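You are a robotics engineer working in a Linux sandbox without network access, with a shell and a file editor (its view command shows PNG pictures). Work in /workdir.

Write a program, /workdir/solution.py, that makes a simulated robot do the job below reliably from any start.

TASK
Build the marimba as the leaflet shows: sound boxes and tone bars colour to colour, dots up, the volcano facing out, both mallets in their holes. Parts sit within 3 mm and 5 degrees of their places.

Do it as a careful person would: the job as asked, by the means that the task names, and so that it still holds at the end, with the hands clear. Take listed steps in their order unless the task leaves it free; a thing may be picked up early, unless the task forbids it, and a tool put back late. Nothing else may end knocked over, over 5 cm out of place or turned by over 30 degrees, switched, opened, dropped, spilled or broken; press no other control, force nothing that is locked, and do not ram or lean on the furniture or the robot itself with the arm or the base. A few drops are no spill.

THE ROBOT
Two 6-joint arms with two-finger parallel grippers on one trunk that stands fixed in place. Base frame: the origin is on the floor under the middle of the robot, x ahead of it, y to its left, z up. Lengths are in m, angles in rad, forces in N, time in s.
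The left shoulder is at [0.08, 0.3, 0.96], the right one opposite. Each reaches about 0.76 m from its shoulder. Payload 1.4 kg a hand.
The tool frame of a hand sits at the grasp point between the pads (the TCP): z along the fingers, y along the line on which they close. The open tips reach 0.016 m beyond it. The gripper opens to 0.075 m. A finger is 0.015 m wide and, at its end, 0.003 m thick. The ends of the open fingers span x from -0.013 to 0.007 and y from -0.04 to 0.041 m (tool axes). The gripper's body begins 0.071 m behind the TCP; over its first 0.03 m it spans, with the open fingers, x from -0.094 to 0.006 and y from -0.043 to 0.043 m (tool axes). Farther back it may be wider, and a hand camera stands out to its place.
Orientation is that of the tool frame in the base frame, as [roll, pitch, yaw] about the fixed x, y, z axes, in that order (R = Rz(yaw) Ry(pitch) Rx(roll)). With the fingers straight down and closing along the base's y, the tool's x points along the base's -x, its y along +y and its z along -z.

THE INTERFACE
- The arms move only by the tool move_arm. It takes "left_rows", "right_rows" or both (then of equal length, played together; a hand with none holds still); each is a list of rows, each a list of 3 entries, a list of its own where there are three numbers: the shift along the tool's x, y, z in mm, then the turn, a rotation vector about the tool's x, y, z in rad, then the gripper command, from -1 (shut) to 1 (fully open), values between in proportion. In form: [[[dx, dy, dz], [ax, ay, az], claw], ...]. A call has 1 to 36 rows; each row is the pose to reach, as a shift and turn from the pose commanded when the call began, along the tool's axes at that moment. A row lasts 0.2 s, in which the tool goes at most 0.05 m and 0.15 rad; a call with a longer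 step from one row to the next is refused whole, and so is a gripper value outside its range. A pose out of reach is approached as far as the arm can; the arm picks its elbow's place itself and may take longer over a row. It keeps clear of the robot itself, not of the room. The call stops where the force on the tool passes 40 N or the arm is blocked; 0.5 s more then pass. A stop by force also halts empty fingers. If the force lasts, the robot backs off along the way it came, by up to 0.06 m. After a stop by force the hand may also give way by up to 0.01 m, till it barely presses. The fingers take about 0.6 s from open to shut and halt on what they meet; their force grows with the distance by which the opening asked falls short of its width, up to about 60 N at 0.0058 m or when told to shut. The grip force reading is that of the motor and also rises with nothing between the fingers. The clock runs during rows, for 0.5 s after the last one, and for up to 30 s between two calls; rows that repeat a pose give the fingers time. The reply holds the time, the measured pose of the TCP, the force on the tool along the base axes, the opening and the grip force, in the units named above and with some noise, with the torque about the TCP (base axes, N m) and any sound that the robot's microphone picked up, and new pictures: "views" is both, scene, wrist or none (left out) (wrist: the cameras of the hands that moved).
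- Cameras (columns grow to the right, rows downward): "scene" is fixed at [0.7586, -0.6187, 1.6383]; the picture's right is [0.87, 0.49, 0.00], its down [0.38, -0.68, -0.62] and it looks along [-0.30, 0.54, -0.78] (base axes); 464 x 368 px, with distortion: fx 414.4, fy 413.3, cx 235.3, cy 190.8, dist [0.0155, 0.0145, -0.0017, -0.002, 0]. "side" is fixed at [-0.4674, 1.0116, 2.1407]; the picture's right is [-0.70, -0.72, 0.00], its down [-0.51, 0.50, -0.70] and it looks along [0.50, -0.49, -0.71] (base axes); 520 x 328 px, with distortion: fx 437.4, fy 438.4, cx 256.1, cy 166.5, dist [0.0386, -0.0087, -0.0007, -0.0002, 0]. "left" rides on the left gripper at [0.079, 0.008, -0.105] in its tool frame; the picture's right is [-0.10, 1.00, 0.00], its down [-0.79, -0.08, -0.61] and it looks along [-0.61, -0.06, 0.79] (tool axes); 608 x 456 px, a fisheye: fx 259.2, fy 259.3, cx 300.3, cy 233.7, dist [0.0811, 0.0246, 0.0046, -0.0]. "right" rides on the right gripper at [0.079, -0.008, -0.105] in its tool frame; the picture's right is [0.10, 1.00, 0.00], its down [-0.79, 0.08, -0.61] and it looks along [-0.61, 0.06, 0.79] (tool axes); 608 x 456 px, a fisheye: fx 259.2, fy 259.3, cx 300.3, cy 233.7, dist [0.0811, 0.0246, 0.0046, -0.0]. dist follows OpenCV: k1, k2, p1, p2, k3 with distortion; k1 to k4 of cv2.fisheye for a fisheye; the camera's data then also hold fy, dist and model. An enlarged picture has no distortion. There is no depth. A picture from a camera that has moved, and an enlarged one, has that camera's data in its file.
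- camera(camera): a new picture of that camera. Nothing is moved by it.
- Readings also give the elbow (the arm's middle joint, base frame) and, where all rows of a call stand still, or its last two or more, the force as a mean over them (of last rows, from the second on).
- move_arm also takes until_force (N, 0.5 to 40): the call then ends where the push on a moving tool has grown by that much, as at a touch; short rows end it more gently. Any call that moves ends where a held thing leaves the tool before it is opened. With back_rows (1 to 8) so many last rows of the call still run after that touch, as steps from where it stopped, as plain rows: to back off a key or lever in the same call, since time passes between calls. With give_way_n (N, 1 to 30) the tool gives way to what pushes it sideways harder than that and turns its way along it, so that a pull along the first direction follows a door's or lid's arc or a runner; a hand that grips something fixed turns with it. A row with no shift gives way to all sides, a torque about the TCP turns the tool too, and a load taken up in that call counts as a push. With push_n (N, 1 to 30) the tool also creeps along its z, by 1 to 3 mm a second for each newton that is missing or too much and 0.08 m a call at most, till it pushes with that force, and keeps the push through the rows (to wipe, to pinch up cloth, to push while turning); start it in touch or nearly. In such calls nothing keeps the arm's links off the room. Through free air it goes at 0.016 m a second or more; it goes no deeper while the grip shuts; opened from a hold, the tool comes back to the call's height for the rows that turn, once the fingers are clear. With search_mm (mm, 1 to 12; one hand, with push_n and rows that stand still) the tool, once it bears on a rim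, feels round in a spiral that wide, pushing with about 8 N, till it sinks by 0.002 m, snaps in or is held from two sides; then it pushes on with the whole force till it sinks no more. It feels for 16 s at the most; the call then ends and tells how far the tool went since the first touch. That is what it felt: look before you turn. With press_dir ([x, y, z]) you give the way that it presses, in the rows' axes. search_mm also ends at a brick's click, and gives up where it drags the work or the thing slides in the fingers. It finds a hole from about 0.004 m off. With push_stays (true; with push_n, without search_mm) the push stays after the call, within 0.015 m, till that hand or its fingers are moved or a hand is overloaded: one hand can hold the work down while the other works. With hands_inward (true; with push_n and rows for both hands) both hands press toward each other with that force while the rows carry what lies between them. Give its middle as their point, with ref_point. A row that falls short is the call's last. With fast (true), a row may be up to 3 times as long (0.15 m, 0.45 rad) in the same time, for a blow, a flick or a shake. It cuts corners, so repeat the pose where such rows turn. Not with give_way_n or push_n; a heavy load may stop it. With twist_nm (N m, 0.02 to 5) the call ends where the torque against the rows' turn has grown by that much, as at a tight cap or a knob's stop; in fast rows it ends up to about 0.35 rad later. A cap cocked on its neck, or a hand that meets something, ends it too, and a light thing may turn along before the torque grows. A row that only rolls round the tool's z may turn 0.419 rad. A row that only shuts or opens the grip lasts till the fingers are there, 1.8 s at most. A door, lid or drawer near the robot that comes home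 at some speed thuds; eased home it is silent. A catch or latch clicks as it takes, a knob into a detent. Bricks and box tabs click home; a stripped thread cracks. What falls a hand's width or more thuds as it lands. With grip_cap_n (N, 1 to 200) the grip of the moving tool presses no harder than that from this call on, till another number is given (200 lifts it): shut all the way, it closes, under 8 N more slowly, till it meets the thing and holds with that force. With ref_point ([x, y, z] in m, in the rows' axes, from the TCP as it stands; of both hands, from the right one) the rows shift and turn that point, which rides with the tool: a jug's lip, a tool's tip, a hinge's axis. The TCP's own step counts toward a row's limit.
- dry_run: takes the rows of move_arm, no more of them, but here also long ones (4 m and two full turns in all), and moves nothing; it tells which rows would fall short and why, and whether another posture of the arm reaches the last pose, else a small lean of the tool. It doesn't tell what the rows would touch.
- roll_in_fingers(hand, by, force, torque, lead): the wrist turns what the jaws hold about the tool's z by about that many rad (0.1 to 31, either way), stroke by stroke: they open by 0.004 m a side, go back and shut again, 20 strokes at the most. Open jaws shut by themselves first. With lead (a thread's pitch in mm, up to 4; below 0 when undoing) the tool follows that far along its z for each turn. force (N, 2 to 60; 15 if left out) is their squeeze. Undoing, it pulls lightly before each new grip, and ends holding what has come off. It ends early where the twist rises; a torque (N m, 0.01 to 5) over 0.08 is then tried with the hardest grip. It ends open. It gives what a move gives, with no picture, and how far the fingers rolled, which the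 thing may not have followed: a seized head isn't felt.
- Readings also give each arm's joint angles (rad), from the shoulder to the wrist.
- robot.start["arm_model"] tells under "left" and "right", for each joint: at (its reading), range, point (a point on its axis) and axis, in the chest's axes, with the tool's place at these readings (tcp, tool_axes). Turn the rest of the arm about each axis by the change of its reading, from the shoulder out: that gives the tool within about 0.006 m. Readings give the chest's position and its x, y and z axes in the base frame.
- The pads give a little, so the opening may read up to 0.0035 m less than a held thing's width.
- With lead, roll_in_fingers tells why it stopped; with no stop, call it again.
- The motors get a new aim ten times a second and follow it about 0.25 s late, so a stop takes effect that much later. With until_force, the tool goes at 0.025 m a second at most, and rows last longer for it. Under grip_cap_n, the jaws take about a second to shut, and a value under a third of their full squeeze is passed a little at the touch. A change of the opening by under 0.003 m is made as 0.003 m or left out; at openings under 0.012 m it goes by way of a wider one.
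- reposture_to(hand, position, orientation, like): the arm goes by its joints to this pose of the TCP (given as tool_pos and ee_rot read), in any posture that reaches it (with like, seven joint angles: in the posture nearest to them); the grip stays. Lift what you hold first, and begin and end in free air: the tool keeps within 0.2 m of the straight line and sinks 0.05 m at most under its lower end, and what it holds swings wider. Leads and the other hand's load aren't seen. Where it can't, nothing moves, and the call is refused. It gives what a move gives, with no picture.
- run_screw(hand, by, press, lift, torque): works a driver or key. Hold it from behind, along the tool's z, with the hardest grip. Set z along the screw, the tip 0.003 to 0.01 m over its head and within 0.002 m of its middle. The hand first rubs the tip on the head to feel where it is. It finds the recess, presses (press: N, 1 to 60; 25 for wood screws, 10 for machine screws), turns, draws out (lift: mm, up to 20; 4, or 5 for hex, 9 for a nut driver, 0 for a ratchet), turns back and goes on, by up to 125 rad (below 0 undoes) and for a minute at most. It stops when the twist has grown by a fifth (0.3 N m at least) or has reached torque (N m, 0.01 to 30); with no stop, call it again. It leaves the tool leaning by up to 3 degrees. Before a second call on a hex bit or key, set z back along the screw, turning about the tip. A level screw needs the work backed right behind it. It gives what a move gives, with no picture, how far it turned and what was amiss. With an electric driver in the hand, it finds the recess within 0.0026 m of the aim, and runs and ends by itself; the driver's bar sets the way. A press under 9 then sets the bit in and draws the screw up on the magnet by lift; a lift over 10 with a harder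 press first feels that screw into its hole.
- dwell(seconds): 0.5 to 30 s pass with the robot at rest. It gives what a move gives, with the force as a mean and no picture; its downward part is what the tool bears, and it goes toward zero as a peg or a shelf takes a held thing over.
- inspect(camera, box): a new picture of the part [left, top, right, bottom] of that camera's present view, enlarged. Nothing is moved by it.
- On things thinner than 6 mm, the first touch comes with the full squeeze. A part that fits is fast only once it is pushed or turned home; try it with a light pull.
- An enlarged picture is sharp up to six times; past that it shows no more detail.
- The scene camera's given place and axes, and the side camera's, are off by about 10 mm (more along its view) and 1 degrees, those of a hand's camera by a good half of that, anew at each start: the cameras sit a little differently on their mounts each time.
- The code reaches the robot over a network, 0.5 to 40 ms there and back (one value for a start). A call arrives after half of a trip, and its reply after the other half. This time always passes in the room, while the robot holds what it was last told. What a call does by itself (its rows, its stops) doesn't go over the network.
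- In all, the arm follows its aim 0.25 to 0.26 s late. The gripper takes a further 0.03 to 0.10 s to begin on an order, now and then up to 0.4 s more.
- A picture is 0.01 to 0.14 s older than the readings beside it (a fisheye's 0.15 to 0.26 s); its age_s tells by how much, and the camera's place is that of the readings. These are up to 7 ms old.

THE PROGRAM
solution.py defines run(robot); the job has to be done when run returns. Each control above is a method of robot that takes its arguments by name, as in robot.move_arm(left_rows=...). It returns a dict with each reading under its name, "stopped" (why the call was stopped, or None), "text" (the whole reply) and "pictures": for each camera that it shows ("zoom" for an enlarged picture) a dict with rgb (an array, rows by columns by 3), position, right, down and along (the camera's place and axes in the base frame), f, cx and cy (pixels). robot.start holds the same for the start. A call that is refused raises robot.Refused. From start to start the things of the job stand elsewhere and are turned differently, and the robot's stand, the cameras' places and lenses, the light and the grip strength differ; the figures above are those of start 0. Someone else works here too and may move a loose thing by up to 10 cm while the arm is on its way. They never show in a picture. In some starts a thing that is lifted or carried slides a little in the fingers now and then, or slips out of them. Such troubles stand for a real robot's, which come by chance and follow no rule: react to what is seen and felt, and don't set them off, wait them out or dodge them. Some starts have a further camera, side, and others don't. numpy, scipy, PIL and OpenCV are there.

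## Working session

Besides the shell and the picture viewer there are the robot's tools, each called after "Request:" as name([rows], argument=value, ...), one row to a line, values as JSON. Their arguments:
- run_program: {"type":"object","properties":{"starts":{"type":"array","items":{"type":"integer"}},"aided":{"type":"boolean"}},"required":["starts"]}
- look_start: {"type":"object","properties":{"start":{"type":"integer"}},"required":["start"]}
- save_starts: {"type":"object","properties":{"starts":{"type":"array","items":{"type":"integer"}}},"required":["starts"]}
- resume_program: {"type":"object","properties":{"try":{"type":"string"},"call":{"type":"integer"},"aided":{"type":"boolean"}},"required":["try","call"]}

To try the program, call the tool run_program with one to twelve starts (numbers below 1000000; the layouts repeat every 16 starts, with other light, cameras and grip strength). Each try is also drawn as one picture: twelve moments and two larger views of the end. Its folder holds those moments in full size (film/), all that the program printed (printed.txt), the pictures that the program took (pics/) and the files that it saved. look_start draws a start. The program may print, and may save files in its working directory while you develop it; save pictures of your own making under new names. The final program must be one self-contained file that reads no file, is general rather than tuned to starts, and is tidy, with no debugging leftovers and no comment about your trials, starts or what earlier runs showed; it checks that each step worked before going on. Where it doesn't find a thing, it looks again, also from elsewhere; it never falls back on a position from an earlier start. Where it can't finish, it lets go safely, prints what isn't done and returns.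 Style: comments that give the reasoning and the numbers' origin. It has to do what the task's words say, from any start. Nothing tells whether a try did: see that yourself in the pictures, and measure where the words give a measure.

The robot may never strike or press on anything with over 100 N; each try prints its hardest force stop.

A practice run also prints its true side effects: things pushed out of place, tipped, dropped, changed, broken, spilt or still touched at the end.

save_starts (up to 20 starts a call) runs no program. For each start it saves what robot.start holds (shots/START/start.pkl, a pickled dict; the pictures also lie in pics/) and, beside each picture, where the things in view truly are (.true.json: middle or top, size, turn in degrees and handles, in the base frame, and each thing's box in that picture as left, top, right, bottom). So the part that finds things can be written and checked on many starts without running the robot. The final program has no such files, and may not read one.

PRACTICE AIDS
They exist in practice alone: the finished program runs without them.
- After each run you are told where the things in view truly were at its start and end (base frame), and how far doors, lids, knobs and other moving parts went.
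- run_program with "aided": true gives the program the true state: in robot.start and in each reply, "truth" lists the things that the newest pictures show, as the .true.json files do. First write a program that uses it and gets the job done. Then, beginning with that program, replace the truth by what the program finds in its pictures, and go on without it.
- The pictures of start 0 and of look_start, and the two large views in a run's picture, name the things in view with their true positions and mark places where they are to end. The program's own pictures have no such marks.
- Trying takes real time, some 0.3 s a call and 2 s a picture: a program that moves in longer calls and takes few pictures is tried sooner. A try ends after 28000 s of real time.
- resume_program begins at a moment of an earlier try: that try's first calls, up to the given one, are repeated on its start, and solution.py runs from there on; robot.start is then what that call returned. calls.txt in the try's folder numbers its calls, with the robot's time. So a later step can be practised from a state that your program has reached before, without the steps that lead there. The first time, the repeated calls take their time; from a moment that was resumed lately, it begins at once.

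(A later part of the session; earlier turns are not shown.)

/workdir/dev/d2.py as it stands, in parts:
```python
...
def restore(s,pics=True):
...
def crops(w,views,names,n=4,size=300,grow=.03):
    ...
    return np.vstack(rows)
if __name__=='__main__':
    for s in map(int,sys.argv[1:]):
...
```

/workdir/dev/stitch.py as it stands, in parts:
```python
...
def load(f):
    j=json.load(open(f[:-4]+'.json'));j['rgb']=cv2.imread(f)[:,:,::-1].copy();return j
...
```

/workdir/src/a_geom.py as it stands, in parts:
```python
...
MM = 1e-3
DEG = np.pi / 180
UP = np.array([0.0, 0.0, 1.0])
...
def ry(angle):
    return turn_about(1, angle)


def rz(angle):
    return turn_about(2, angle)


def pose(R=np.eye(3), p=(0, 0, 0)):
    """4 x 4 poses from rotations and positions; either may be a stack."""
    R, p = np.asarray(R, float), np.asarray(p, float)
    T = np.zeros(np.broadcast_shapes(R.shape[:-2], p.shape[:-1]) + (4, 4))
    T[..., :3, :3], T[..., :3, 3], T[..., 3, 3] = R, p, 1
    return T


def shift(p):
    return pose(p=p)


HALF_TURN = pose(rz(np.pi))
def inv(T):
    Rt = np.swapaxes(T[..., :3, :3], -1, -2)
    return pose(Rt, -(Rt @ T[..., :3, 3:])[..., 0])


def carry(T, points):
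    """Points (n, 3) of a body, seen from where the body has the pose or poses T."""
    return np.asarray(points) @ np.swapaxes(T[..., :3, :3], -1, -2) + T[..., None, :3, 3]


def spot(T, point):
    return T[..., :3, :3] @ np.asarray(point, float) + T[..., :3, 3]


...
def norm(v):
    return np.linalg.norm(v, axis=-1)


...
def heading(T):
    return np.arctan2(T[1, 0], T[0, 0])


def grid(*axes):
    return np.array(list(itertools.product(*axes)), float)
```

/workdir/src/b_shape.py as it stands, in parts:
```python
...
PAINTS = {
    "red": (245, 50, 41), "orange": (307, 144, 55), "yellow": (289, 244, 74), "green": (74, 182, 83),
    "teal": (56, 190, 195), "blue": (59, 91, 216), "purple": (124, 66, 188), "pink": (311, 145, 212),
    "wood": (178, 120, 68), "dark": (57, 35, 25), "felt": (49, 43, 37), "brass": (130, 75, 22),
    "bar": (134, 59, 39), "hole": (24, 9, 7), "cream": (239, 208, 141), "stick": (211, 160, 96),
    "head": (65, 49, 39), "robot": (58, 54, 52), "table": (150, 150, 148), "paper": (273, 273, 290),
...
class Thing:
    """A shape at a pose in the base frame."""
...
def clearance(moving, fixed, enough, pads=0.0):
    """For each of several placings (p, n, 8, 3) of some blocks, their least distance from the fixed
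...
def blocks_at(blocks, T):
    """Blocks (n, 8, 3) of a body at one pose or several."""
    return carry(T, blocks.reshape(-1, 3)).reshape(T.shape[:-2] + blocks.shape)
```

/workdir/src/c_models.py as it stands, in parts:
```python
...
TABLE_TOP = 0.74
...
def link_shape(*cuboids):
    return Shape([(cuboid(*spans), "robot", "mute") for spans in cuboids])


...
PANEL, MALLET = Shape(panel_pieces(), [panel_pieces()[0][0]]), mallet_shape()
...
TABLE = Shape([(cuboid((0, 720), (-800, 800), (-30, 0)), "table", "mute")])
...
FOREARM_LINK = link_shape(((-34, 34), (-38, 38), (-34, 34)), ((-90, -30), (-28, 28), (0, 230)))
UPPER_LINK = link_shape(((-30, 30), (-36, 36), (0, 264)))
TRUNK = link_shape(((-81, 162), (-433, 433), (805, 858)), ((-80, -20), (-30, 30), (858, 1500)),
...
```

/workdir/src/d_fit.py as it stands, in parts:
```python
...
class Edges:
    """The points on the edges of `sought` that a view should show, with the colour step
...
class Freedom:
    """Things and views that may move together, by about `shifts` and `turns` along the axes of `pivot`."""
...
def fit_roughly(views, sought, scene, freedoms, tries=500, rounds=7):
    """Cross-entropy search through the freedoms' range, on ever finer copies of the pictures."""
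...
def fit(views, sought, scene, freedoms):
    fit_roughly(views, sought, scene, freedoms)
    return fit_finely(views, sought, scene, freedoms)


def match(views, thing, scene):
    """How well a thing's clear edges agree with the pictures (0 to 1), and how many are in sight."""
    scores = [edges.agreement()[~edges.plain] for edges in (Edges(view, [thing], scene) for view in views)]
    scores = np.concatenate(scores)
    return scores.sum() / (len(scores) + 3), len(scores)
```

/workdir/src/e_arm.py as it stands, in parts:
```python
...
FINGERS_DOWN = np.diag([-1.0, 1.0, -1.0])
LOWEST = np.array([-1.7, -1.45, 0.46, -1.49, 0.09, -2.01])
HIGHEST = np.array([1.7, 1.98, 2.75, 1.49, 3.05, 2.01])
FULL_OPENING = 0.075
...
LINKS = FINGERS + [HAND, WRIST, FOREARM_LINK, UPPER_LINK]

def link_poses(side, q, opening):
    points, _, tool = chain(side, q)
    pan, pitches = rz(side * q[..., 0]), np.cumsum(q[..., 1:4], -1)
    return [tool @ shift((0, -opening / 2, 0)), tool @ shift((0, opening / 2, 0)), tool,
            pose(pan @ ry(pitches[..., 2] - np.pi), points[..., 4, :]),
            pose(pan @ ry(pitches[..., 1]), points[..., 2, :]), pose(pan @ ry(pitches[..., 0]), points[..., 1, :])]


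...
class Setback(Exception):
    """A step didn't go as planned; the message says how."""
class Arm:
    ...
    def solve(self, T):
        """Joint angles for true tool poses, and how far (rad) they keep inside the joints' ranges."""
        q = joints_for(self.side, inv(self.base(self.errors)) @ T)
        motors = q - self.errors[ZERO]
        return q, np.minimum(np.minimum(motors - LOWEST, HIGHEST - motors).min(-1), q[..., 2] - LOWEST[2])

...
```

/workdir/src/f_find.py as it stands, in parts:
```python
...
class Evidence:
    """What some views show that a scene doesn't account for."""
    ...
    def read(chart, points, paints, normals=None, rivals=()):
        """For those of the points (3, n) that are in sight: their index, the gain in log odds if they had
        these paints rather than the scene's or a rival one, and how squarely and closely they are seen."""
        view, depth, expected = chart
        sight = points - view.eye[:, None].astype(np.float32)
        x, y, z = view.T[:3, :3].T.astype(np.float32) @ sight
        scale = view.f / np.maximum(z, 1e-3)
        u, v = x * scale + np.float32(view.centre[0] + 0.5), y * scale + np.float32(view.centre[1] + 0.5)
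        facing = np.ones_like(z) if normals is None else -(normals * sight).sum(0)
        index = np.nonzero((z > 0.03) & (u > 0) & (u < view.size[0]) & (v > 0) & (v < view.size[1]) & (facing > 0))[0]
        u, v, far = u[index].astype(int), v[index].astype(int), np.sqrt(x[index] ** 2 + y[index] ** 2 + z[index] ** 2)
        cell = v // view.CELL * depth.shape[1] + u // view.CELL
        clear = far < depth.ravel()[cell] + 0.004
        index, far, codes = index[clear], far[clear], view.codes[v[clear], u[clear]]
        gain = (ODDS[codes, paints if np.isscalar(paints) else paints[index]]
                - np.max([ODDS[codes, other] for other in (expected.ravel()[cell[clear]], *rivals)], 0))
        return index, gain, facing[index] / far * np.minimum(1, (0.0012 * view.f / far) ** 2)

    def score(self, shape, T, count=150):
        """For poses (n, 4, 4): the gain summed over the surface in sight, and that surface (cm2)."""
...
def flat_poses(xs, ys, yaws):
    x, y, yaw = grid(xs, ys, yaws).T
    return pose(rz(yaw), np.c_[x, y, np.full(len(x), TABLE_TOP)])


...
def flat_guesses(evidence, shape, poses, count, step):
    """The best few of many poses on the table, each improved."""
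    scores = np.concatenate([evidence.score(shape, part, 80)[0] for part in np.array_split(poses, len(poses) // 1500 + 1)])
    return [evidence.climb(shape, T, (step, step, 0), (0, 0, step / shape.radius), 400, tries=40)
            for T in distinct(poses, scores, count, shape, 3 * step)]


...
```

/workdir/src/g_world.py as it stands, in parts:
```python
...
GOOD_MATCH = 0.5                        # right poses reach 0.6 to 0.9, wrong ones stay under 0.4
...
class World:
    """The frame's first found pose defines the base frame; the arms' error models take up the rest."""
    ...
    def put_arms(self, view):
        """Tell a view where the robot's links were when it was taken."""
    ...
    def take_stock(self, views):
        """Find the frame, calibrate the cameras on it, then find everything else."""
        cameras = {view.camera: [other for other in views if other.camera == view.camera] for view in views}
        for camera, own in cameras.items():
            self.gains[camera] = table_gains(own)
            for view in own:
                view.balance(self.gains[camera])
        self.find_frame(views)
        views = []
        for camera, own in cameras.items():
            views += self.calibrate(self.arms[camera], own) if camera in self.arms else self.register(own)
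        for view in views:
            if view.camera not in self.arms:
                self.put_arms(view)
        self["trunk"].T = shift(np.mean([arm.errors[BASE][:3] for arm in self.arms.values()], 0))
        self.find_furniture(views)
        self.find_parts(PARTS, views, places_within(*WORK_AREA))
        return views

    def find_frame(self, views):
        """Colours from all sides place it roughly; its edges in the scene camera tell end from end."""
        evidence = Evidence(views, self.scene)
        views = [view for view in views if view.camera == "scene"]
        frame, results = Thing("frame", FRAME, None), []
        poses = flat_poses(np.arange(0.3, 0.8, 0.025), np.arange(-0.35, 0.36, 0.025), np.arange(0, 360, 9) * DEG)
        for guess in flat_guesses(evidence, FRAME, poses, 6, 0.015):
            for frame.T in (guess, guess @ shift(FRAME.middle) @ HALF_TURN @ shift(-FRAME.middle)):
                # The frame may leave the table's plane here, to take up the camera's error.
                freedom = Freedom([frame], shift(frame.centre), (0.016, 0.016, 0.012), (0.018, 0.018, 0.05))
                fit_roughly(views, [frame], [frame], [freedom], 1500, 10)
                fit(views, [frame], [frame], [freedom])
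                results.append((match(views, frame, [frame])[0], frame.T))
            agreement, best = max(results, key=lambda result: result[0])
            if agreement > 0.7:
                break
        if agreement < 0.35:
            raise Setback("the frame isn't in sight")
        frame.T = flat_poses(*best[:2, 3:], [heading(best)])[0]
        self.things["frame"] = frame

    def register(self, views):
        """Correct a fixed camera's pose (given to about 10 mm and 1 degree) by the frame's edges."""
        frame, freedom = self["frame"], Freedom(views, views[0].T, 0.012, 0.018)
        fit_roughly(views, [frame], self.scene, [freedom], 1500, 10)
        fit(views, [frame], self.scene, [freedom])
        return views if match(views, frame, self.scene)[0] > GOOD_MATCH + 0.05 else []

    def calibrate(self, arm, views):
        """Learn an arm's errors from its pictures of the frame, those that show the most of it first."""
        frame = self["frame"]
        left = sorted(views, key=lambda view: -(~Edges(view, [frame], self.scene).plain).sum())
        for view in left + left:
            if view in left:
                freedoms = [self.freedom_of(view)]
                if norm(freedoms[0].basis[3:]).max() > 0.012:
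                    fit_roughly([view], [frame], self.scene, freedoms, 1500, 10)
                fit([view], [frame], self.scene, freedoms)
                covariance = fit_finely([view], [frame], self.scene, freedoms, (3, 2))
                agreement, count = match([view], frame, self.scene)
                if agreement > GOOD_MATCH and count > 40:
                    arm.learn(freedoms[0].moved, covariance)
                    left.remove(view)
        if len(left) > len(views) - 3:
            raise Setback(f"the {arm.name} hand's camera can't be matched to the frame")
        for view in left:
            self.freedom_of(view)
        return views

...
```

View /workdir/v/a.png

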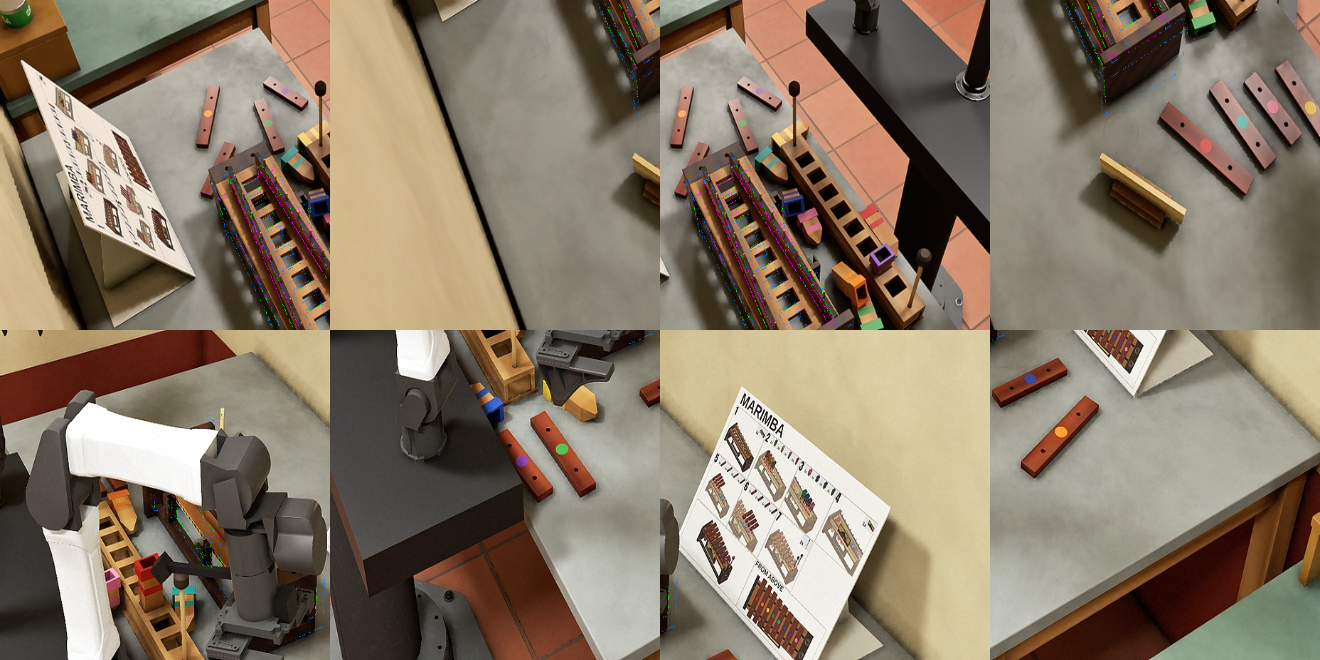

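```bash
cd /workdir && python - <<'E'
p='src/g_world.py';s=open(p).read()
a=s.index('    def find_frame');b=s.index('    def register')
s=s[:a]+'''    def find_frame(self, cameras):
        """Colours from all sides place it roughly. Then single pictures, each fitted to the edges by
        itself since no camera's pose is known well yet, vote on which end is which and where it is."""
        evidence, frame = Evidence(sum(cameras.values(), []), self.scene), Thing("frame", FRAME, None)
        poses = flat_poses(np.arange(0.3, 0.8, 0.025), np.arange(-0.35, 0.36, 0.025), np.arange(0, 360, 9) * DEG)
        guesses = np.array(flat_guesses(evidence, FRAME, poses, 6, 0.015))
        frame.T = guess = guesses[evidence.score(FRAME, guesses, 1000)[0].argmax()]
        self.things["frame"], votes = frame, []
        voters = [view for camera, own in cameras.items() for view in self.by_frame_seen(own)[:3 if camera in self.arms else 1]]
        for frame.T in (guess, guess @ shift(FRAME.middle) @ HALF_TURN @ shift(-FRAME.middle)):
            votes.append([])
            for view in voters:
                eye, freedom = view.T, Freedom([view], shift(frame.centre), 0.014, (0.03, 0.03, 0.045))
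                fit_roughly([view], [frame], self.scene, [freedom], 1500, 10)
                fit([view], [frame], self.scene, [freedom])
                agreement, count = match([view], frame, self.scene)
                if agreement > GOOD_MATCH and count > 80:
                    votes[-1].append((agreement - GOOD_MATCH, eye @ inv(view.T) @ frame.T))
                view.T = eye
                self.put_arms(view)
        TRACE(9, [[round(float(v[0]), 2) for v in x] for x in votes], 0, 0, frame, 0)
        votes = max(votes, key=lambda votes: sum(weight for weight, _ in votes))
        if not votes:
            raise Setback("the frame isn't in sight")
        mean = sum(weight * T for weight, T in votes)
        frame.T = flat_poses(*mean[:2, 3:] / mean[3, 3], [heading(mean)])[0]

    def by_frame_seen(self, views):
        return sorted(views, key=lambda view: -(~Edges(view, [self["frame"]], self.scene).plain).sum())

'''+s[b:]
s=s.replace('''        frame = self["frame"]
        left = sorted(views, key=lambda view: -(~Edges(view, [frame], self.scene).plain).sum())
''','''        frame, left = self["frame"], self.by_frame_seen(views)
''').replace("self.find_frame(views)","self.find_frame(cameras)")
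open(p,'w').write(s)
s=open('dev/d2.py').read()
s=s.replace("{n:13s}","{n}");open('dev/d2.py','w').write(s)
E
cd dev; export OMP_NUM_THREADS=1; (python d2.py 1 2 3 4 5 6 7 8 > /tmp/a.txt 2>&1 & python d2.py 9 10 11 12 13 14 15 0 > /tmp/b.txt 2>&1; wait); cat /tmp/a.txt /tmp/b.txt
```

```text
   9 [[0.35, 0.36, 0.32, 0.42, 0.39, 0.3, 0.42, 0.43], [0.12]] 0.00 0.00 0.00 [ 0.47 -0.04  0.82] 8
1 30 38s gauge 7mm 1.9deg edge -0.275 missing [] []
   9 [[0.29, 0.43, 0.36, 0.35, 0.34, 0.21, 0.21, 0.33], [0.04]] 0.00 0.00 0.00 [0.58 0.02 0.82] 7
2 26 36s gauge 8mm 0.5deg edge -0.399 missing [] []
   9 [[0.31, 0.38, 0.29, 0.3, 0.33, 0.34, 0.28, 0.37], [0.0]] 0.00 0.00 0.00 [0.52 0.1  0.82] 7
3 30 35s gauge 3mm 0.4deg edge -0.285 missing [] []
   9 [[0.35, 0.27, 0.27, 0.25, 0.25, 0.33, 0.39], [0.02]] 0.00 0.00 0.00 [0.57 0.06 0.82] 7
4 30 35s gauge 7mm 1.1deg edge -0.271 missing [] []
   9 [[0.31, 0.37, 0.36, 0.3, 0.33, 0.35, 0.38, 0.29], [0.01]] 0.00 0.00 0.00 [0.49 0.08 0.82] 7
   4 teal box 1.60 0.14 -0.17 [ 0.36 -0.66  0.79] 30
   4 yellow box 1.91 0.50 4.21 [ 0.2  -0.01  0.76] 33
   4 purple bar 3.36 0.53 4.37 [ 0.24 -0.26  0.75] 34
5 28 40s gauge 9mm 0.1deg edge -0.294 missing [] ['yellow box 5.7 tilt 65/61']
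   9 [[0.36, 0.36, 0.37, 0.38, 0.29, 0.26, 0.38, 0.25], []] 0.00 0.00 0.00 [ 0.52 -0.04  0.82] 7
6 28 36s gauge 6mm 0.2deg edge -0.275 missing [] []
   9 [[0.29, 0.34, 0.36, 0.41, 0.41, 0.37, 0.41, 0.4], []] 0.00 0.00 0.00 [0.42 0.01 0.82] 7
   4 stand 0.40 0.05 0.00 [0.9  0.25 0.78] 36
   4 panel -0.78 0.01 1.00 [ 0.25 -0.04  0.75] 36
   8 stand 0.40 0.05 0.00 [0.9  0.25 0.78] 38
   8 panel -0.47 0.07 1.00 [ 0.66 -0.63  0.86] 39
7 30 43s gauge 4mm 0.7deg edge -0.272 missing ['panel', 'stand'] []
   9 [[0.33, 0.38, 0.32, 0.38, 0.35, 0.33, 0.43, 0.42], [0.04]] 0.00 0.00 0.00 [0.47 0.06 0.82] 7
8 28 36s gauge 3mm 0.1deg edge -0.277 missing [] []
   9 [[0.38, 0.37, 0.34, 0.34, 0.37, 0.32, 0.36, 0.38], []] 0.00 0.00 0.00 [ 0.52 -0.04  0.82] 8
9 28 39s gauge 5mm 0.3deg edge -0.278 missing [] []
   9 [[0.34, 0.36, 0.27, 0.29, 0.21, 0.32, 0.28, 0.33], []] 0.00 0.00 0.00 [0.54 0.   0.82] 7
10 30 37s gauge 10mm 0.6deg edge -0.298 missing [] []
   9 [[0.36, 0.38, 0.3, 0.29, 0.31, 0.34, 0.2, 0.4], []] 0.00 0.00 0.00 [0.58 0.03 0.82] 7
11 30 39s gauge 12mm 0.5deg edge -0.310 missing [] []
   9 [[0.42, 0.36, 0.24, 0.35, 0.19, 0.27, 0.37, 0.3], []] 0.00 0.00 0.00 [ 0.52 -0.04  0.82] 7
12 28 34s gauge 6mm 0.3deg edge -0.275 missing [] []
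   9 [[0.34, 0.42, 0.3, 0.3, 0.35, 0.28, 0.33, 0.35], []] 0.00 0.00 0.00 [0.61 0.01 0.82] 6
13 28 34s gauge 3mm 0.8deg edge -0.282 missing [] []
   9 [[0.37, 0.34, 0.3, 0.41, 0.32, 0.33, 0.43, 0.43], []] 0.00 0.00 0.00 [0.45 0.01 0.82] 7
14 30 37s gauge 7mm 0.7deg edge -0.278 missing [] []
   9 [[0.37, 0.32, 0.27, 0.38, 0.32, 0.42, 0.42], []] 0.00 0.00 0.00 [0.47 0.06 0.82] 6
   4 purple bar 3.32 0.55 5.03 [ 0.22 -0.3   0.75] 30
15 28 35s gauge 2mm 0.1deg edge -0.271 missing [] []
   9 [[0.37, 0.41, 0.29, 0.23, 0.31, 0.36, 0.26, 0.32], [0.03]] 0.00 0.00 0.00 [0.55 0.11 0.82] 7
0 28 33s gauge 8mm 0.7deg edge -0.283 missing [] []
```

```bash
cd /workdir && python - <<'E'
p='src/f_find.py';s=open(p).read()
s=s.replace('''        clear = far < depth.ravel()[cell] + 0.004
''','''        # Where rivals are named, only the known counts as a background: the room may have any colour.
        clear = (far < depth.ravel()[cell] + 0.004) & (depth.ravel()[cell] < (5 if rivals else 10))
''')
open(p,'w').write(s)
p='src/g_world.py';s=open(p).read()
s=s.replace("        TRACE(9, [[round(float(v[0]), 2) for v in x] for x in votes], 0, 0, frame, 0)\n","");open(p,'w').write(s)
E
cd dev; export OMP_NUM_THREADS=1; (python d2.py 1 2 3 4 5 6 7 8 > /tmp/a.txt 2>&1 & python d2.py 9 10 11 12 13 14 15 0 > /tmp/b.txt 2>&1; wait); cat /tmp/a.txt /tmp/b.txt
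```

```text
1 30 37s gauge 7mm 1.9deg edge -0.275 missing [] []
2 26 38s gauge 8mm 0.5deg edge -0.399 missing [] []
3 30 36s gauge 3mm 0.4deg edge -0.285 missing [] []
4 30 35s gauge 7mm 1.1deg edge -0.271 missing [] []
   4 purple bar 3.36 0.53 4.37 [ 0.24 -0.26  0.75] 35
5 28 39s gauge 9mm 0.1deg edge -0.294 missing [] []
6 28 34s gauge 6mm 0.2deg edge -0.275 missing [] []
7 30 38s gauge 4mm 0.7deg edge -0.272 missing [] []
8 28 38s gauge 3mm 0.1deg edge -0.277 missing [] []
9 28 37s gauge 5mm 0.3deg edge -0.278 missing [] []
10 30 36s gauge 10mm 0.6deg edge -0.298 missing [] []
11 30 37s gauge 12mm 0.5deg edge -0.310 missing [] []
12 28 35s gauge 6mm 0.3deg edge -0.275 missing [] []
13 28 34s gauge 3mm 0.8deg edge -0.282 missing [] []
14 30 38s gauge 7mm 0.7deg edge -0.278 missing [] []
   4 purple bar 3.32 0.55 5.03 [ 0.22 -0.3   0.75] 31
15 28 35s gauge 2mm 0.1deg edge -0.271 missing [] []
0 28 36s gauge 8mm 0.7deg edge -0.283 missing [] []
```

```bash
cd /workdir/dev && export OMP_NUM_THREADS=1 && cat > draw.py <<'E'
from d2 import *
def top(things,k=520,extra=(),text=''):
    im=np.full((int(.8*k),int(1.26*k),3),235,np.uint8);P=lambda p:np.c_[(.63-p[:,1])*k,(.92-p[:,0])*k].round().astype(np.int32)
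    for s in(1,-1):
        for r in(.555,.65,.75): cv2.circle(im,tuple(P(np.array([[.06,.3*s]]))[0].tolist()),int(r*k),(205,205,205),1)
    B=[]
    for t in list(things)+list(extra):
        if t.name=='table': cv2.line(im,*[tuple(p.tolist()) for p in P(np.array([[t.T[0,3],1],[t.T[0,3],-1]]))],(150,150,150));continue
        c=t.name.split()[0];col=np.clip(PAINTS.get(c,dict(frame=(150,110,70),rack=(200,170,120),panel=(230,220,90),stand=(150,110,70),leaflet=(255,255,255),robot=(120,160,200)).get(c,(70,70,70))),0,255)[::-1]
        for b in blocks_at(t.shape.blocks,t.T): B.append((b[:,2].max(),cv2.convexHull(P(b)),tuple(map(int,col))))
    for z,h,c in sorted(B,key=lambda b:b[0]): cv2.fillConvexPoly(im,h,c);cv2.polylines(im,[h],True,(40,40,40),1)
    cv2.putText(im,text,(5,22),0,.7,(0,0,200),2);return im
if __name__=='__main__':
    ims=[top(restore(s,False)[0].scene,400,text=str(s)) for s in range(16)]
    cv2.imwrite('/workdir/v/a.png',np.vstack([np.hstack(ims[i:i+4]) for i in range(0,16,4)]))
E
python draw.py
```

```text
(no output)
```

View /workdir/v/a.png

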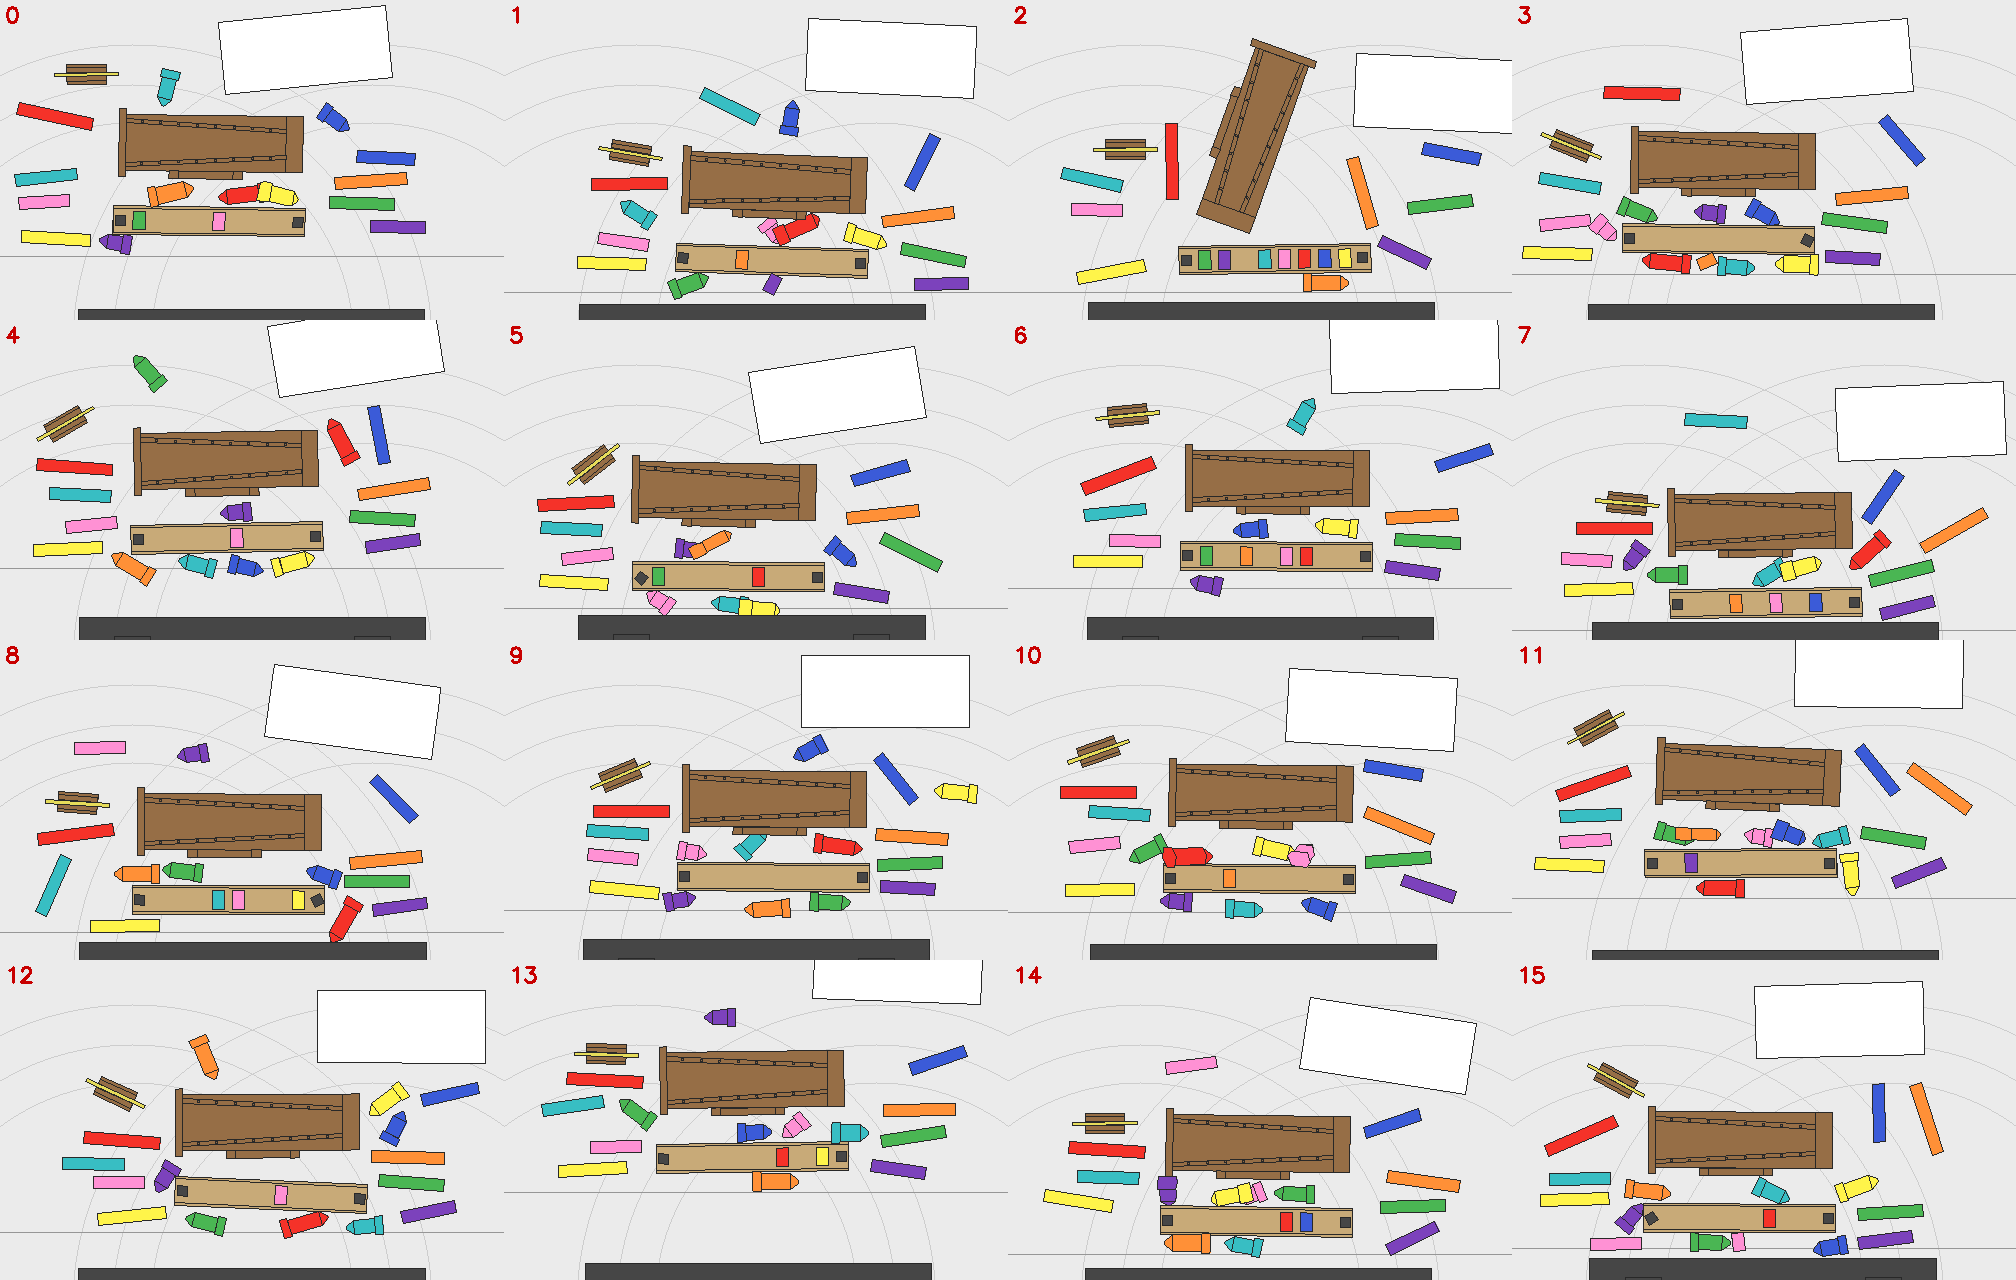

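```bash
cd /workdir && python - <<'E'
p='src/c_models.py';s=open(p).read()
s=s.replace("link_shape(((-30, 30), (-36, 36), (0, 264)))","link_shape(((-30, 30), (-36, 36), (85, 264)))");open(p,'w').write(s)
p='src/e_arm.py';s=open(p).read()
s=s.replace("-1.49, 0.09, -2.01","-1.49, 0.27, -2.01").replace("1.49, 3.05, 2.01","1.49, 2.87, 2.01")
s=s.replace('''    return [tool @ shift((0, -opening / 2, 0)), tool @ shift((0, opening / 2, 0)), tool,
            pose(pan''','''    return [*hand_poses(tool, opening),
            pose(pan''').replace('''def link_poses(''','''def hand_poses(tool, opening):
    half = np.multiply.outer(opening, (0, 0.5, 0))
    return [tool @ shift(-half), tool @ shift(half), tool]


def link_poses(''')
open(p,'w').write(s)
E
cat > src/h_plan.py <<'E'
# ======================================================================================
# Planning: how to hold a part, how to get in and out with it, and how to get from here to there
# ======================================================================================

# The room that each block of a link is given even in the tightest place (fingers from tip to root,
# hand, wrist, forearm, upper arm), and what is asked for on top of that on the way between places.
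PADS = MM * np.array([1, 0.5, 0.5, 2] * 2 + [5, 7, 7, 7, 7, 7] + [10] * 3 + [15] * 3)
HAND_BLOCKS = 14
ROOMY, TRANSIT_ROOM = 5 * MM, 16 * MM
# Points of a finger's pad, as x and z of the tool, and the one by which a grasp is aimed.
PAD_POINTS, PINCH = MM * grid((-4, 0, 4), (-5, -1, 3, 7, 10.5)), np.array([0, 0, 6 * MM])


def hand_blocks(tool, opening):
    return np.concatenate([blocks_at(link.blocks, T) for link, T in zip(LINKS, hand_poses(tool, opening))], -3)


def arm_blocks(arm, q, opening):
    base = arm.base(arm.errors)
    return np.concatenate([blocks_at(link.blocks, base @ T)
                           for link, T in zip(LINKS, link_poses(arm.side, q, opening))], -3)


def solid(things):
    """The blocks of some things. The table is left out: heights tell that more cheaply."""
    return np.concatenate([blocks_at(thing.shape.blocks, thing.T) for thing in things if thing.shape is not TABLE])


def arm_room(arm, q, opening, fixed, enough=ROOMY):
    """The room beyond its pads that an arm has in each of some postures. Fingertips may go right down to the table."""
    blocks = arm_blocks(arm, q, opening)
    above = (blocks[..., 2].min(-1) - TABLE_TOP - PADS + np.where(PADS < 2 * MM, ROOMY, 0)).min(-1)
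    room = np.where(above > 0.7 * ROOMY, np.minimum(above, enough), -1.0)
    room[room > 0] = np.minimum(room[room > 0], clearance(blocks[room > 0], fixed, enough, PADS))
    return room


def strain(q, margin):
    """A price for postures near a joint's end or with the elbow nearly straight, where aims are less exact."""
    return 0.6 * np.clip(1 - margin / 0.15, 0, 1) ** 2 + 0.8 * np.clip(1 - (q[..., 2] - LOWEST[2]) / 0.5, 0, 1) ** 2


def tightness(room):
    return 2 * (1 - np.clip(room / ROOMY, 0, 1)) ** 2


class Grasps:
    """Ways to pinch a shape between opposite faces of a block: the tool's pose T in the shape's axes,
    the width, and a cost that grows as less of the pads bears and as the lever to the middle grows."""

    known = {}

    @classmethod
    def of(cls, shape):
        if shape not in cls.known:
            cls.known[shape] = cls(shape)
        return cls.known[shape]

    def __init__(self, shape):
        found = [self.across(block, axis) for block in shape.blocks[:2] for axis in range(3)
                 if np.ptp(block[:, axis]) < 0.05 and (axis < 2 or len(shape.blocks) == 1)]
        T, width, bearing = (np.concatenate(column) for column in zip(*found))
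        if shape is MALLET:
            T = (pose(rz(np.arange(0, 90, 30) * DEG))[:, None] @ T).reshape(-1, 4, 4)
            width, bearing = np.tile(width, 3), np.tile(bearing, 3)
        fits = clearance(hand_blocks(T, width + MM), shape.blocks, MM, np.where(PADS > 2 * MM, PADS, 0)[:HAND_BLOCKS]) > 0
        self.T, self.width = T[fits], width[fits]
        self.cost = 2 * (1 - bearing[fits]) ** 2 + (norm(spot(self.T, PINCH) - shape.middle) / 0.1) ** 2

    @staticmethod
    def across(block, axis):
        low, high, others = block.min(0), block.max(0), [(axis + 1) % 3, (axis + 2) % 3]
        spans = [np.linspace(low[k] + 2 * MM, high[k] - 2 * MM, int(np.clip((high[k] - low[k]) / 0.008, 3, 9)) | 1)
                 if k != axis and high[k] - low[k] > 0.009 else [(low[k] + high[k]) / 2] for k in range(3)]
        closing = np.eye(3)[:, [others[1], axis, others[0]]] @ rz(np.array([0, np.pi]))
        R = (closing[:, None] @ ry(np.arange(0, 360, 10) * DEG)).reshape(-1, 3, 3)
        T = (pose(R, grid(*spans)[:, None]) @ shift(-PINCH)).reshape(-1, 4, 4)
        pad = carry(T, np.insert(PAD_POINTS, 1, 0, 1))[..., others]
        bearing = ((pad > low[others] - 0.01 * MM) & (pad < high[others] + 0.01 * MM)).all(-1).mean(-1)
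        return T[bearing > 0.35], np.full((bearing > 0.35).sum(), high[axis] - low[axis]), bearing[bearing > 0.35]


class Stops:
    """The ways in which an arm can have its fingers round a part that stands at one of some poses:
    for each, the grasp's number, the part's pose, the opening to come and go with, and a cost."""

    def __init__(self, arm, shape, poses, fixed, slacks, rise, chosen=None):
        self.arm, self.shape, self.fixed, self.rise, self.ways = arm, shape, fixed, rise, {}
        grasps = Grasps.of(shape)
        chosen = np.arange(len(grasps.T)) if chosen is None else np.asarray(chosen)
        place, number = (index.ravel() for index in np.meshgrid(np.arange(len(poses)), chosen))
        tool = poses[place] @ grasps.T[number]
        down = np.nonzero(tool[:, 2, 2] < 0.1)[0]
        (q, q_up), margins = arm.solve(np.array([tool[down], shift(rise * UP) @ tool[down]]))
        good = margins.min(0) > 0.01
        place, number, q = place[down[good]], number[down[good]], q[good]
        cost = grasps.cost[number] + strain(q, margins[0, good]) + 0.3 * strain(q_up[good], margins[1, good])
        room, opening, widening = np.zeros(len(q)), np.zeros(len(q)), np.arange(len(q))
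        for slack in slacks:
            wide = np.minimum(grasps.width[number[widening]] + slack, FULL_OPENING)
            own = (wide - grasps.width[number[widening]]) / 2 - MM
            found = np.minimum(arm_room(arm, q[widening], wide, fixed), own)
            better = found > room[widening]
            widening = widening[better]
            room[widening], opening[widening] = found[better], wide[better]
        order = np.argsort(np.where(room > 0, cost + tightness(room), np.inf))[:(room > 0).sum()]
        self.number, self.poses, self.opening = number[order], poses[place[order]], opening[order]
        self.cost, self.room = (cost + tightness(room))[order], room[order]
        self.tools = self.poses @ grasps.T[self.number]

    def __len__(self):
        return len(self.number)
E
cat > dev/p1.py <<'E'
from d2 import *
for s in map(int,sys.argv[1:]):
    w,_=restore(s,False);t0=time.time();out=[]
    for n in SEATS:
        t=w[n];fixed=solid([x for x in w.scene if x is not t]);r=[]
        for a in w.arms.values():
            st=Stops(a,t.shape,t.T[None],fixed,(.005,.008,.012,.018),.03);r.append(st)
        if min([x.cost[0] for x in r if len(x)]+[9])>1.5: out.append(f"{n}:"+'/'.join(f'{len(x)}'+(f'({x.room.max()*1000:.1f})' if len(x) else '') for x in r))
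    print(s,f'{time.time()-t0:.0f}s',', '.join(out),flush=True)
print({n:len(Grasps.of(p[0]).T) for n,p in PARTS.items() if n[0] in'rpf'})
E
cd dev; export OMP_NUM_THREADS=1; (python p1.py 0 1 2 3 4 5 6 7 > /tmp/a.txt 2>&1 & python p1.py 8 9 10 11 12 13 14 15 > /tmp/b.txt 2>&1; wait); cat /tmp/a.txt /tmp/b.txt
```

```text
0 3s red box:0/0, orange box:0/0, yellow box:0/4(1.5), teal box:0/0, purple box:0/0, panel:0/0, red bar:0/0
1 1s red box:0/2(1.4), green box:0/0, pink box:0/0, teal bar:0/0
2 1s orange box:0/0
3 0s red box:1(0.4)/0, green box:5(1.5)/0, blue box:0/0, purple box:0/0, red bar:0/0
4 0s green box:0/0, purple box:0/0, panel:0/0
5 1s yellow box:0/0, teal box:0/0, purple box:5(1.5)/1(0.8), pink box:0/0, purple bar:0/0
6 0s teal box:0/0, blue box:0/0, panel:0/0
7 1s yellow box:0/1(1.1), teal box:0/0, teal bar:0/0
{'purple box': 2526, 'pink box': 1912, 'red box': 3834, 'purple bar': 2668, 'pink bar': 2812, 'red bar': 2304, 'panel': 2560, 'first mallet': 1292}
8 3s green box:0/0, purple box:0/0, yellow bar:0/0, pink bar:0/0
9 0s red box:0/11(1.5), green box:0/0, teal box:0/0, blue box:0/0, pink box:3(1.5)/0
10 0s red box:0/0, purple box:0/0, pink box:3(0.6)/3(0.6), panel:0/0, blue bar:0/0
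11 0s red box:0/0, yellow box:0/0, blue box:0/2(1.3), panel:0/0, red bar:0/0
12 0s orange box:0/0, purple box:0/0
13 0s blue box:0/0, purple box:0/0, pink box:0/0, panel:0/0, red bar:0/0, blue bar:0/1(5.0)
14 1s orange box:0/0, yellow box:1(0.2)/0, green box:0/0, teal box:0/2(0.3), purple box:0/0, pink box:0/0, pink bar:0/0
15 1s green box:0/0, teal box:0/0, blue box:0/0, purple box:0/0, panel:0/0, pink bar:0/0
{'purple box': 2526, 'pink box': 1912, 'red box': 3834, 'purple bar': 2668, 'pink bar': 2812, 'red bar': 2304, 'panel': 2560, 'first mallet': 1292}
```

```bash
cd /workdir && cat > dev/p2.py <<'E'
from d2 import *
NB=['tip','f2','f3','root']*2+['plate','motor','motor','lump','cam','stalk']+['wrist']*3+['fore']*2+['upper']
def why(w,n):
    t=w[n];G=Grasps.of(t.shape);others=[x for x in w.scene if x is not t and x.name!='table'];fixed=solid(others);best=(-9,'no IK')
    for a in w.arms.values():
        tool=t.T@G.T;q,m=a.solve(tool);ok=np.nonzero((m>.01)&(tool[:,2,2]<.1))[0]
        if not len(ok): continue
        B=arm_blocks(a,q[ok],G.width[ok]+.005);up=(B[...,2].min(-1)-TABLE_TOP-PADS+np.where(PADS<.002,ROOMY,0)).min(-1)>.7*ROOMY;ok,B=ok[up],B[up]
        if not len(ok): continue
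        r=clearance(B,fixed,.005,PADS);i=r.argmax()
        if r[i]>best[0]:
            lim=[f'{NB[k]}-{x.name}{c*1000:.0f}' for x in others for k in range(20) if (c:=clearance(B[i:i+1,k:k+1],solid([x]),.005,PADS[k])[0])<0]
            best=(r[i],f'{a.name[0]} w{G.width[ok[i]]*1000:.0f} tilt{np.degrees(np.arccos(-tool[ok[i],2,2])):.0f} '+','.join(lim))
    return best
if __name__=='__main__':
  for s in map(int,sys.argv[1:]):
    w,_=restore(s,False);out=[]
    for n in SEATS:
        b=why(w,n)
        if b[0]<0: out.append(f'{n}: {b[1]}')
    print(s,' | '.join(out))
E
cd dev; export OMP_NUM_THREADS=1; python p2.py 0 1 2 3 4 5 6 7 8 9 10 11 12 13 14 15
```

```text
0 red box: r w46 tilt39 f3-frame-4,root-frame-4,f3-rack-0,f2-yellow box-2,f3-yellow box-0 | orange box: l w37 tilt49 f3-frame-4,root-frame-6,plate-frame-3,wrist-frame-5,f2-rack-0,cam-rack-9,root-green box-2,plate-green box-8 | teal box: l w37 tilt51 motor-frame-23,motor-frame-22,stalk-frame-20 | purple box: l w37 tilt2 f2-rack-0 | panel: no IK | red bar: no IK
1 green box: l w37 tilt9 root-trunk-3,plate-trunk-2,tip-rack-1,f2-rack-2 | pink box: l w37 tilt2 cam-frame-11,tip-rack-2,f2-rack-6,tip-red box-11,f2-red box-11 | teal bar: no IK
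2 orange box: l w37 tilt9 root-trunk-1,tip-rack-0,f2-rack-6,f3-yellow box-2,root-yellow box-7,plate-yellow box-10,wrist-second mallet-5,plate-blue box-2
3 blue box: l w46 tilt1 cam-frame-5,f2-rack-4 | purple box: l w37 tilt2 f3-frame-2,f2-rack-2 | red bar: no IK
4 green box: no IK | purple box: r w37 tilt8 f3-frame-2,f3-pink box-2,root-pink box-2 | panel: no IK
5 yellow box: l w30 tilt63 cam-trunk-19,wrist-frame-8,tip-rack-8,f2-rack-19,f3-rack-23,root-rack-23,plate-rack-20,motor-orange box-1,tip-teal box-4 | teal box: r w37 tilt21 f2-trunk-2,f3-trunk-13,root-trunk-18,plate-trunk-16,f2-rack-6,f3-rack-8,root-rack-9,wrist-green box-6,wrist-second mallet-5,wrist-second mallet-1 | pink box: r w37 tilt18 f2-trunk-0,f3-trunk-11,root-trunk-19,plate-trunk-21,cam-trunk-24,stalk-trunk-7,tip-rack-7,f2-rack-0,f2-green box-10,f3-green box-13,root-green box-21,plate-green box-8,f3-second mallet-5,root-second mallet-6,plate-second mallet-8,wrist-second mallet-8
6 teal box: r w46 tilt49 plate-frame-7,motor-frame-17,motor-frame-18,stalk-frame-24 | blue box: l w46 tilt1 f2-frame-3,f3-frame-6,root-frame-3,plate-frame-2,f2-rack-0 | panel: no IK
7 teal box: r w37 tilt1 f3-frame-5,f2-rack-2,f3-pink box-2,root-pink box-0,tip-yellow box-1,plate-orange box-2 | teal bar: no IK
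8 green box: l w37 tilt41 f3-frame-4,plate-frame-2,wrist-frame-5 | purple box: no IK | yellow bar: l w30 tilt0 root-trunk-4,plate-trunk-6,f2-rack-0,f3-rack-4 | pink bar: no IK
9 green box: r w37 tilt11 f2-rack-0 | teal box: r w37 tilt19 f3-frame-10,root-frame-12,plate-frame-10,cam-frame-1,root-rack-3,f2-rack-6,f3-rack-3,root-rack-5 | blue box: no IK
10 red box: l w30 tilt32 tip-rack-4,f2-second mallet-4,stalk-second mallet-3 | purple box: l w37 tilt2 tip-rack-1,f2-rack-3 | panel: no IK | blue bar: no IK
11 red box: l w37 tilt1 f2-rack-1 | yellow box: r w37 tilt31 root-second mallet-2 | panel: no IK | red bar: no IK
12 orange box: l w37 tilt51 upper-trunk-2,plate-frame-5,motor-frame-30,motor-frame-23,stalk-frame-19 | purple box: l w37 tilt42 tip-rack-0,f2-rack-0,root-first mallet-1
13 blue box: r w37 tilt11 f3-frame-0,f2-rack-2 | purple box: no IK | pink box: r w37 tilt2 f3-frame-3,root-frame-11,plate-frame-9,motor-frame-5,motor-frame-7,lump-frame-11,wrist-frame-11,stalk-red box-3 | panel: no IK | red bar: no IK
14 orange box: r w37 tilt11 plate-trunk-2,f2-rack-0 | green box: l w37 tilt1 root-blue box-2,plate-blue box-0,plate-red box-1 | purple box: l w46 tilt26 f3-frame-10,root-frame-7,plate-frame-7,stalk-second mallet-3 | pink box: r w46 tilt8 f2-frame-4,f3-frame-8,plate-frame-0,cam-frame-2,tip-yellow box-5,f2-yellow box-7 | pink bar: no IK
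15 green box: r w37 tilt1 f3-trunk-6,root-trunk-11,plate-trunk-9,f2-rack-5,wrist-second mallet-8 | teal box: l w37 tilt1 f3-frame-3,root-frame-7,plate-frame-9,f2-rack-12,f3-red box-6,root-red box-11,plate-red box-9,motor-red box-2 | blue box: r w46 tilt39 f2-trunk-0,f3-trunk-10,root-trunk-14,plate-trunk-8,f3-green bar-3,root-green bar-4 | purple box: l w46 tilt2 f2-rack-14,f2-second mallet-1,f3-second mallet-16,root-second mallet-17,plate-second mallet-16,motor-second mallet-2,motor-second mallet-13,wrist-second mallet-3 | panel: l w8 tilt40 cam-frame-5,stalk-frame-6,tip-stand-2,tip-stand-3 | pink bar: l w30 tilt2 f3-trunk-0,root-trunk-9,plate-trunk-10/workdir/dev/p2.py:13: RuntimeWarning: invalid value encountered in arccos
  best=(r[i],f'{a.name[0]} w{G.width[ok[i]]*1000:.0f} tilt{np.degrees(np.arccos(-tool[ok[i],2,2])):.0f} '+','.join(lim))
```

```bash
cd /workdir && sed -n 1,30p dev/m6.py; ls runs | head -40; cat runs/*start5/calls.txt | head -5; python - <<'E'
import pickle
st,rec=pickle.load(open('/workdir/data/0.pkl','rb'))
print([k for k in st], st['text'][:600])
E
```

```text
from lib import *
from scipy.optimize import minimize
st=pickle.load(open('shots/10/start.pkl','rb'))
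class Rb: start=st
a=Arm(Rb,'right')
PT=np.array([[0,.04,.018],[0,-.04,.018],[.1,0,-.105],[-.1,.065,-.05],[-.1,-.065,-.05],[0,.065,-.06],[0,-.065,-.06]])
ax=unit([0,-.27,1])
want=[((.27,.42,1.13),(.42,.47)),((.42,.50,1.12),(.62,.36)),((.50,.38,1.12),(.58,.12)),((.60,.20,1.12),(.70,.14)),((.52,.08,1.14),(.42,.18)),((.40,.08,1.12),(.34,.08)),((.22,.12,1.14),(.46,.02)),((.20,.28,1.14),(.33,.18)),((.25,.33,1.05),(.54,.10))]
rng=np.random.default_rng(0);Q=rng.uniform(LOWEST+.05,HIGHEST-.05,(400000,6));Q[:,0]=rng.uniform(-.8,1.2,len(Q));Q=Q[Q[:,2]>.8]
def cost(Q,c,t):
    P,A,T=chain(1,Q);C=T@a.mount;pts=carry(T,PT);c=np.array([c[0],-c[1],c[2]]);t=np.array([t[0],-t[1],.77])
    ang=np.arccos(np.clip((unit(t-C[...,:3,3])*(C[...,:3,:3]@ax)).sum(-1),-1,1))
    bad=np.maximum(.985-pts[...,2].min(-1),0)+np.maximum(pts[...,0].max(-1)-.63,0)+np.maximum(1.02-P[...,3:,2].min(-1),0)+np.maximum(.17-pts[...,0].min(-1),0)
    lim=(np.maximum(LOWEST+[0,.05,.3,.05,.05,.05]-Q,0)+np.maximum(Q-HIGHEST+.05,0)).sum(-1)
    return (norm(C[...,:3,3]-c)/.04)**2+(ang/.1)**2+(bad/.003)**2+(lim/.01)**2
out=[]
for c,t in want:
    k=cost(Q,c,t);rs=sorted([minimize(cost,Q[i],(c,t)) for i in np.argsort(k)[:4]],key=lambda r:r.fun);q=rs[0].x;out.append(q);print(q,round(rs[0].fun,1),(chain(1,q)[2]@a.mount)[:3,3],chain(1,q)[2][:3,3])
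out=np.array([[-.9,-.1,1.6,1.4,1.57,0]]+out+[[-.9,-.1,1.6,1.4,1.57,0]])
for p,q in zip(out,out[1:]):
    w=p+(q-p)*np.linspace(0,1,30)[:,None];pts=carry(chain(1,w)[2],PT);print(pts[...,2].min().round(3),pts[...,0].max().round(3),end=' | ')
print(out[1:-1].round(2).tolist())
002_start1
003_start9
004_start0
005_start13
005_start5
005_start8
005_start9
006_start13
006_start9
007_start10
008_start10
008_start3
009_start0
009_start1
009_start2
009_start3
009_start4
009_start5
009_start6
009_start7
010_start0
010_start10
010_start11
010_start12
010_start13
010_start14
010_start15
010_start4
010_start8
010_start9
1 1.4 s move_arm
2 3.0 s reposture_to
3 4.3 s move_arm
4 5.9 s reposture_to
5 5.9 s inspect
['stopped', 'text', 't', 'left_tool_pos', 'left_ee_rot', 'left_force', 'left_moment', 'left_width', 'left_grip_force', 'left_joint angles', 'left_elbow', 'right_tool_pos', 'right_ee_rot', 'right_force', 'right_moment', 'right_width', 'right_grip_force', 'right_joint angles', 'right_elbow', 'chest position', 'chest axes', 'pictures', 'arm_model'] t: 0.0
left_tool_pos: [0.3082, 0.2959, 1.025]
left_ee_rot: [-3.122, 0.017, 3.123]
left_force: [-1.2, -0.3, -1.4]
left_moment: [-0.02, -0.02, 0.0]
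left_width: 0.0752
left_grip_force: 0.1
left_joint angles: [0.007, 0.073, 0.0, 1.567, 1.484, 1.552, -0.012]
left_elbow: [0.099, 0.3, 1.2231]
right_tool_pos: [0.2563, -0.1052, 1.0278]
right_ee_rot: [-3.134, 0.023, -3.131]
right_force: [-1.4, -0.8, -0.7]
right_moment: [-0.01, -0.04, 0.0]
right_width: 0.0752
right_grip_force: 0.1
right_joint angles: [0.693, 0.148, 0.0, 1.47, 1.51, 1.59, 0.682]
right_elbow: [0.1048, -0.2619, 1.221]
chest position: [0.000
```

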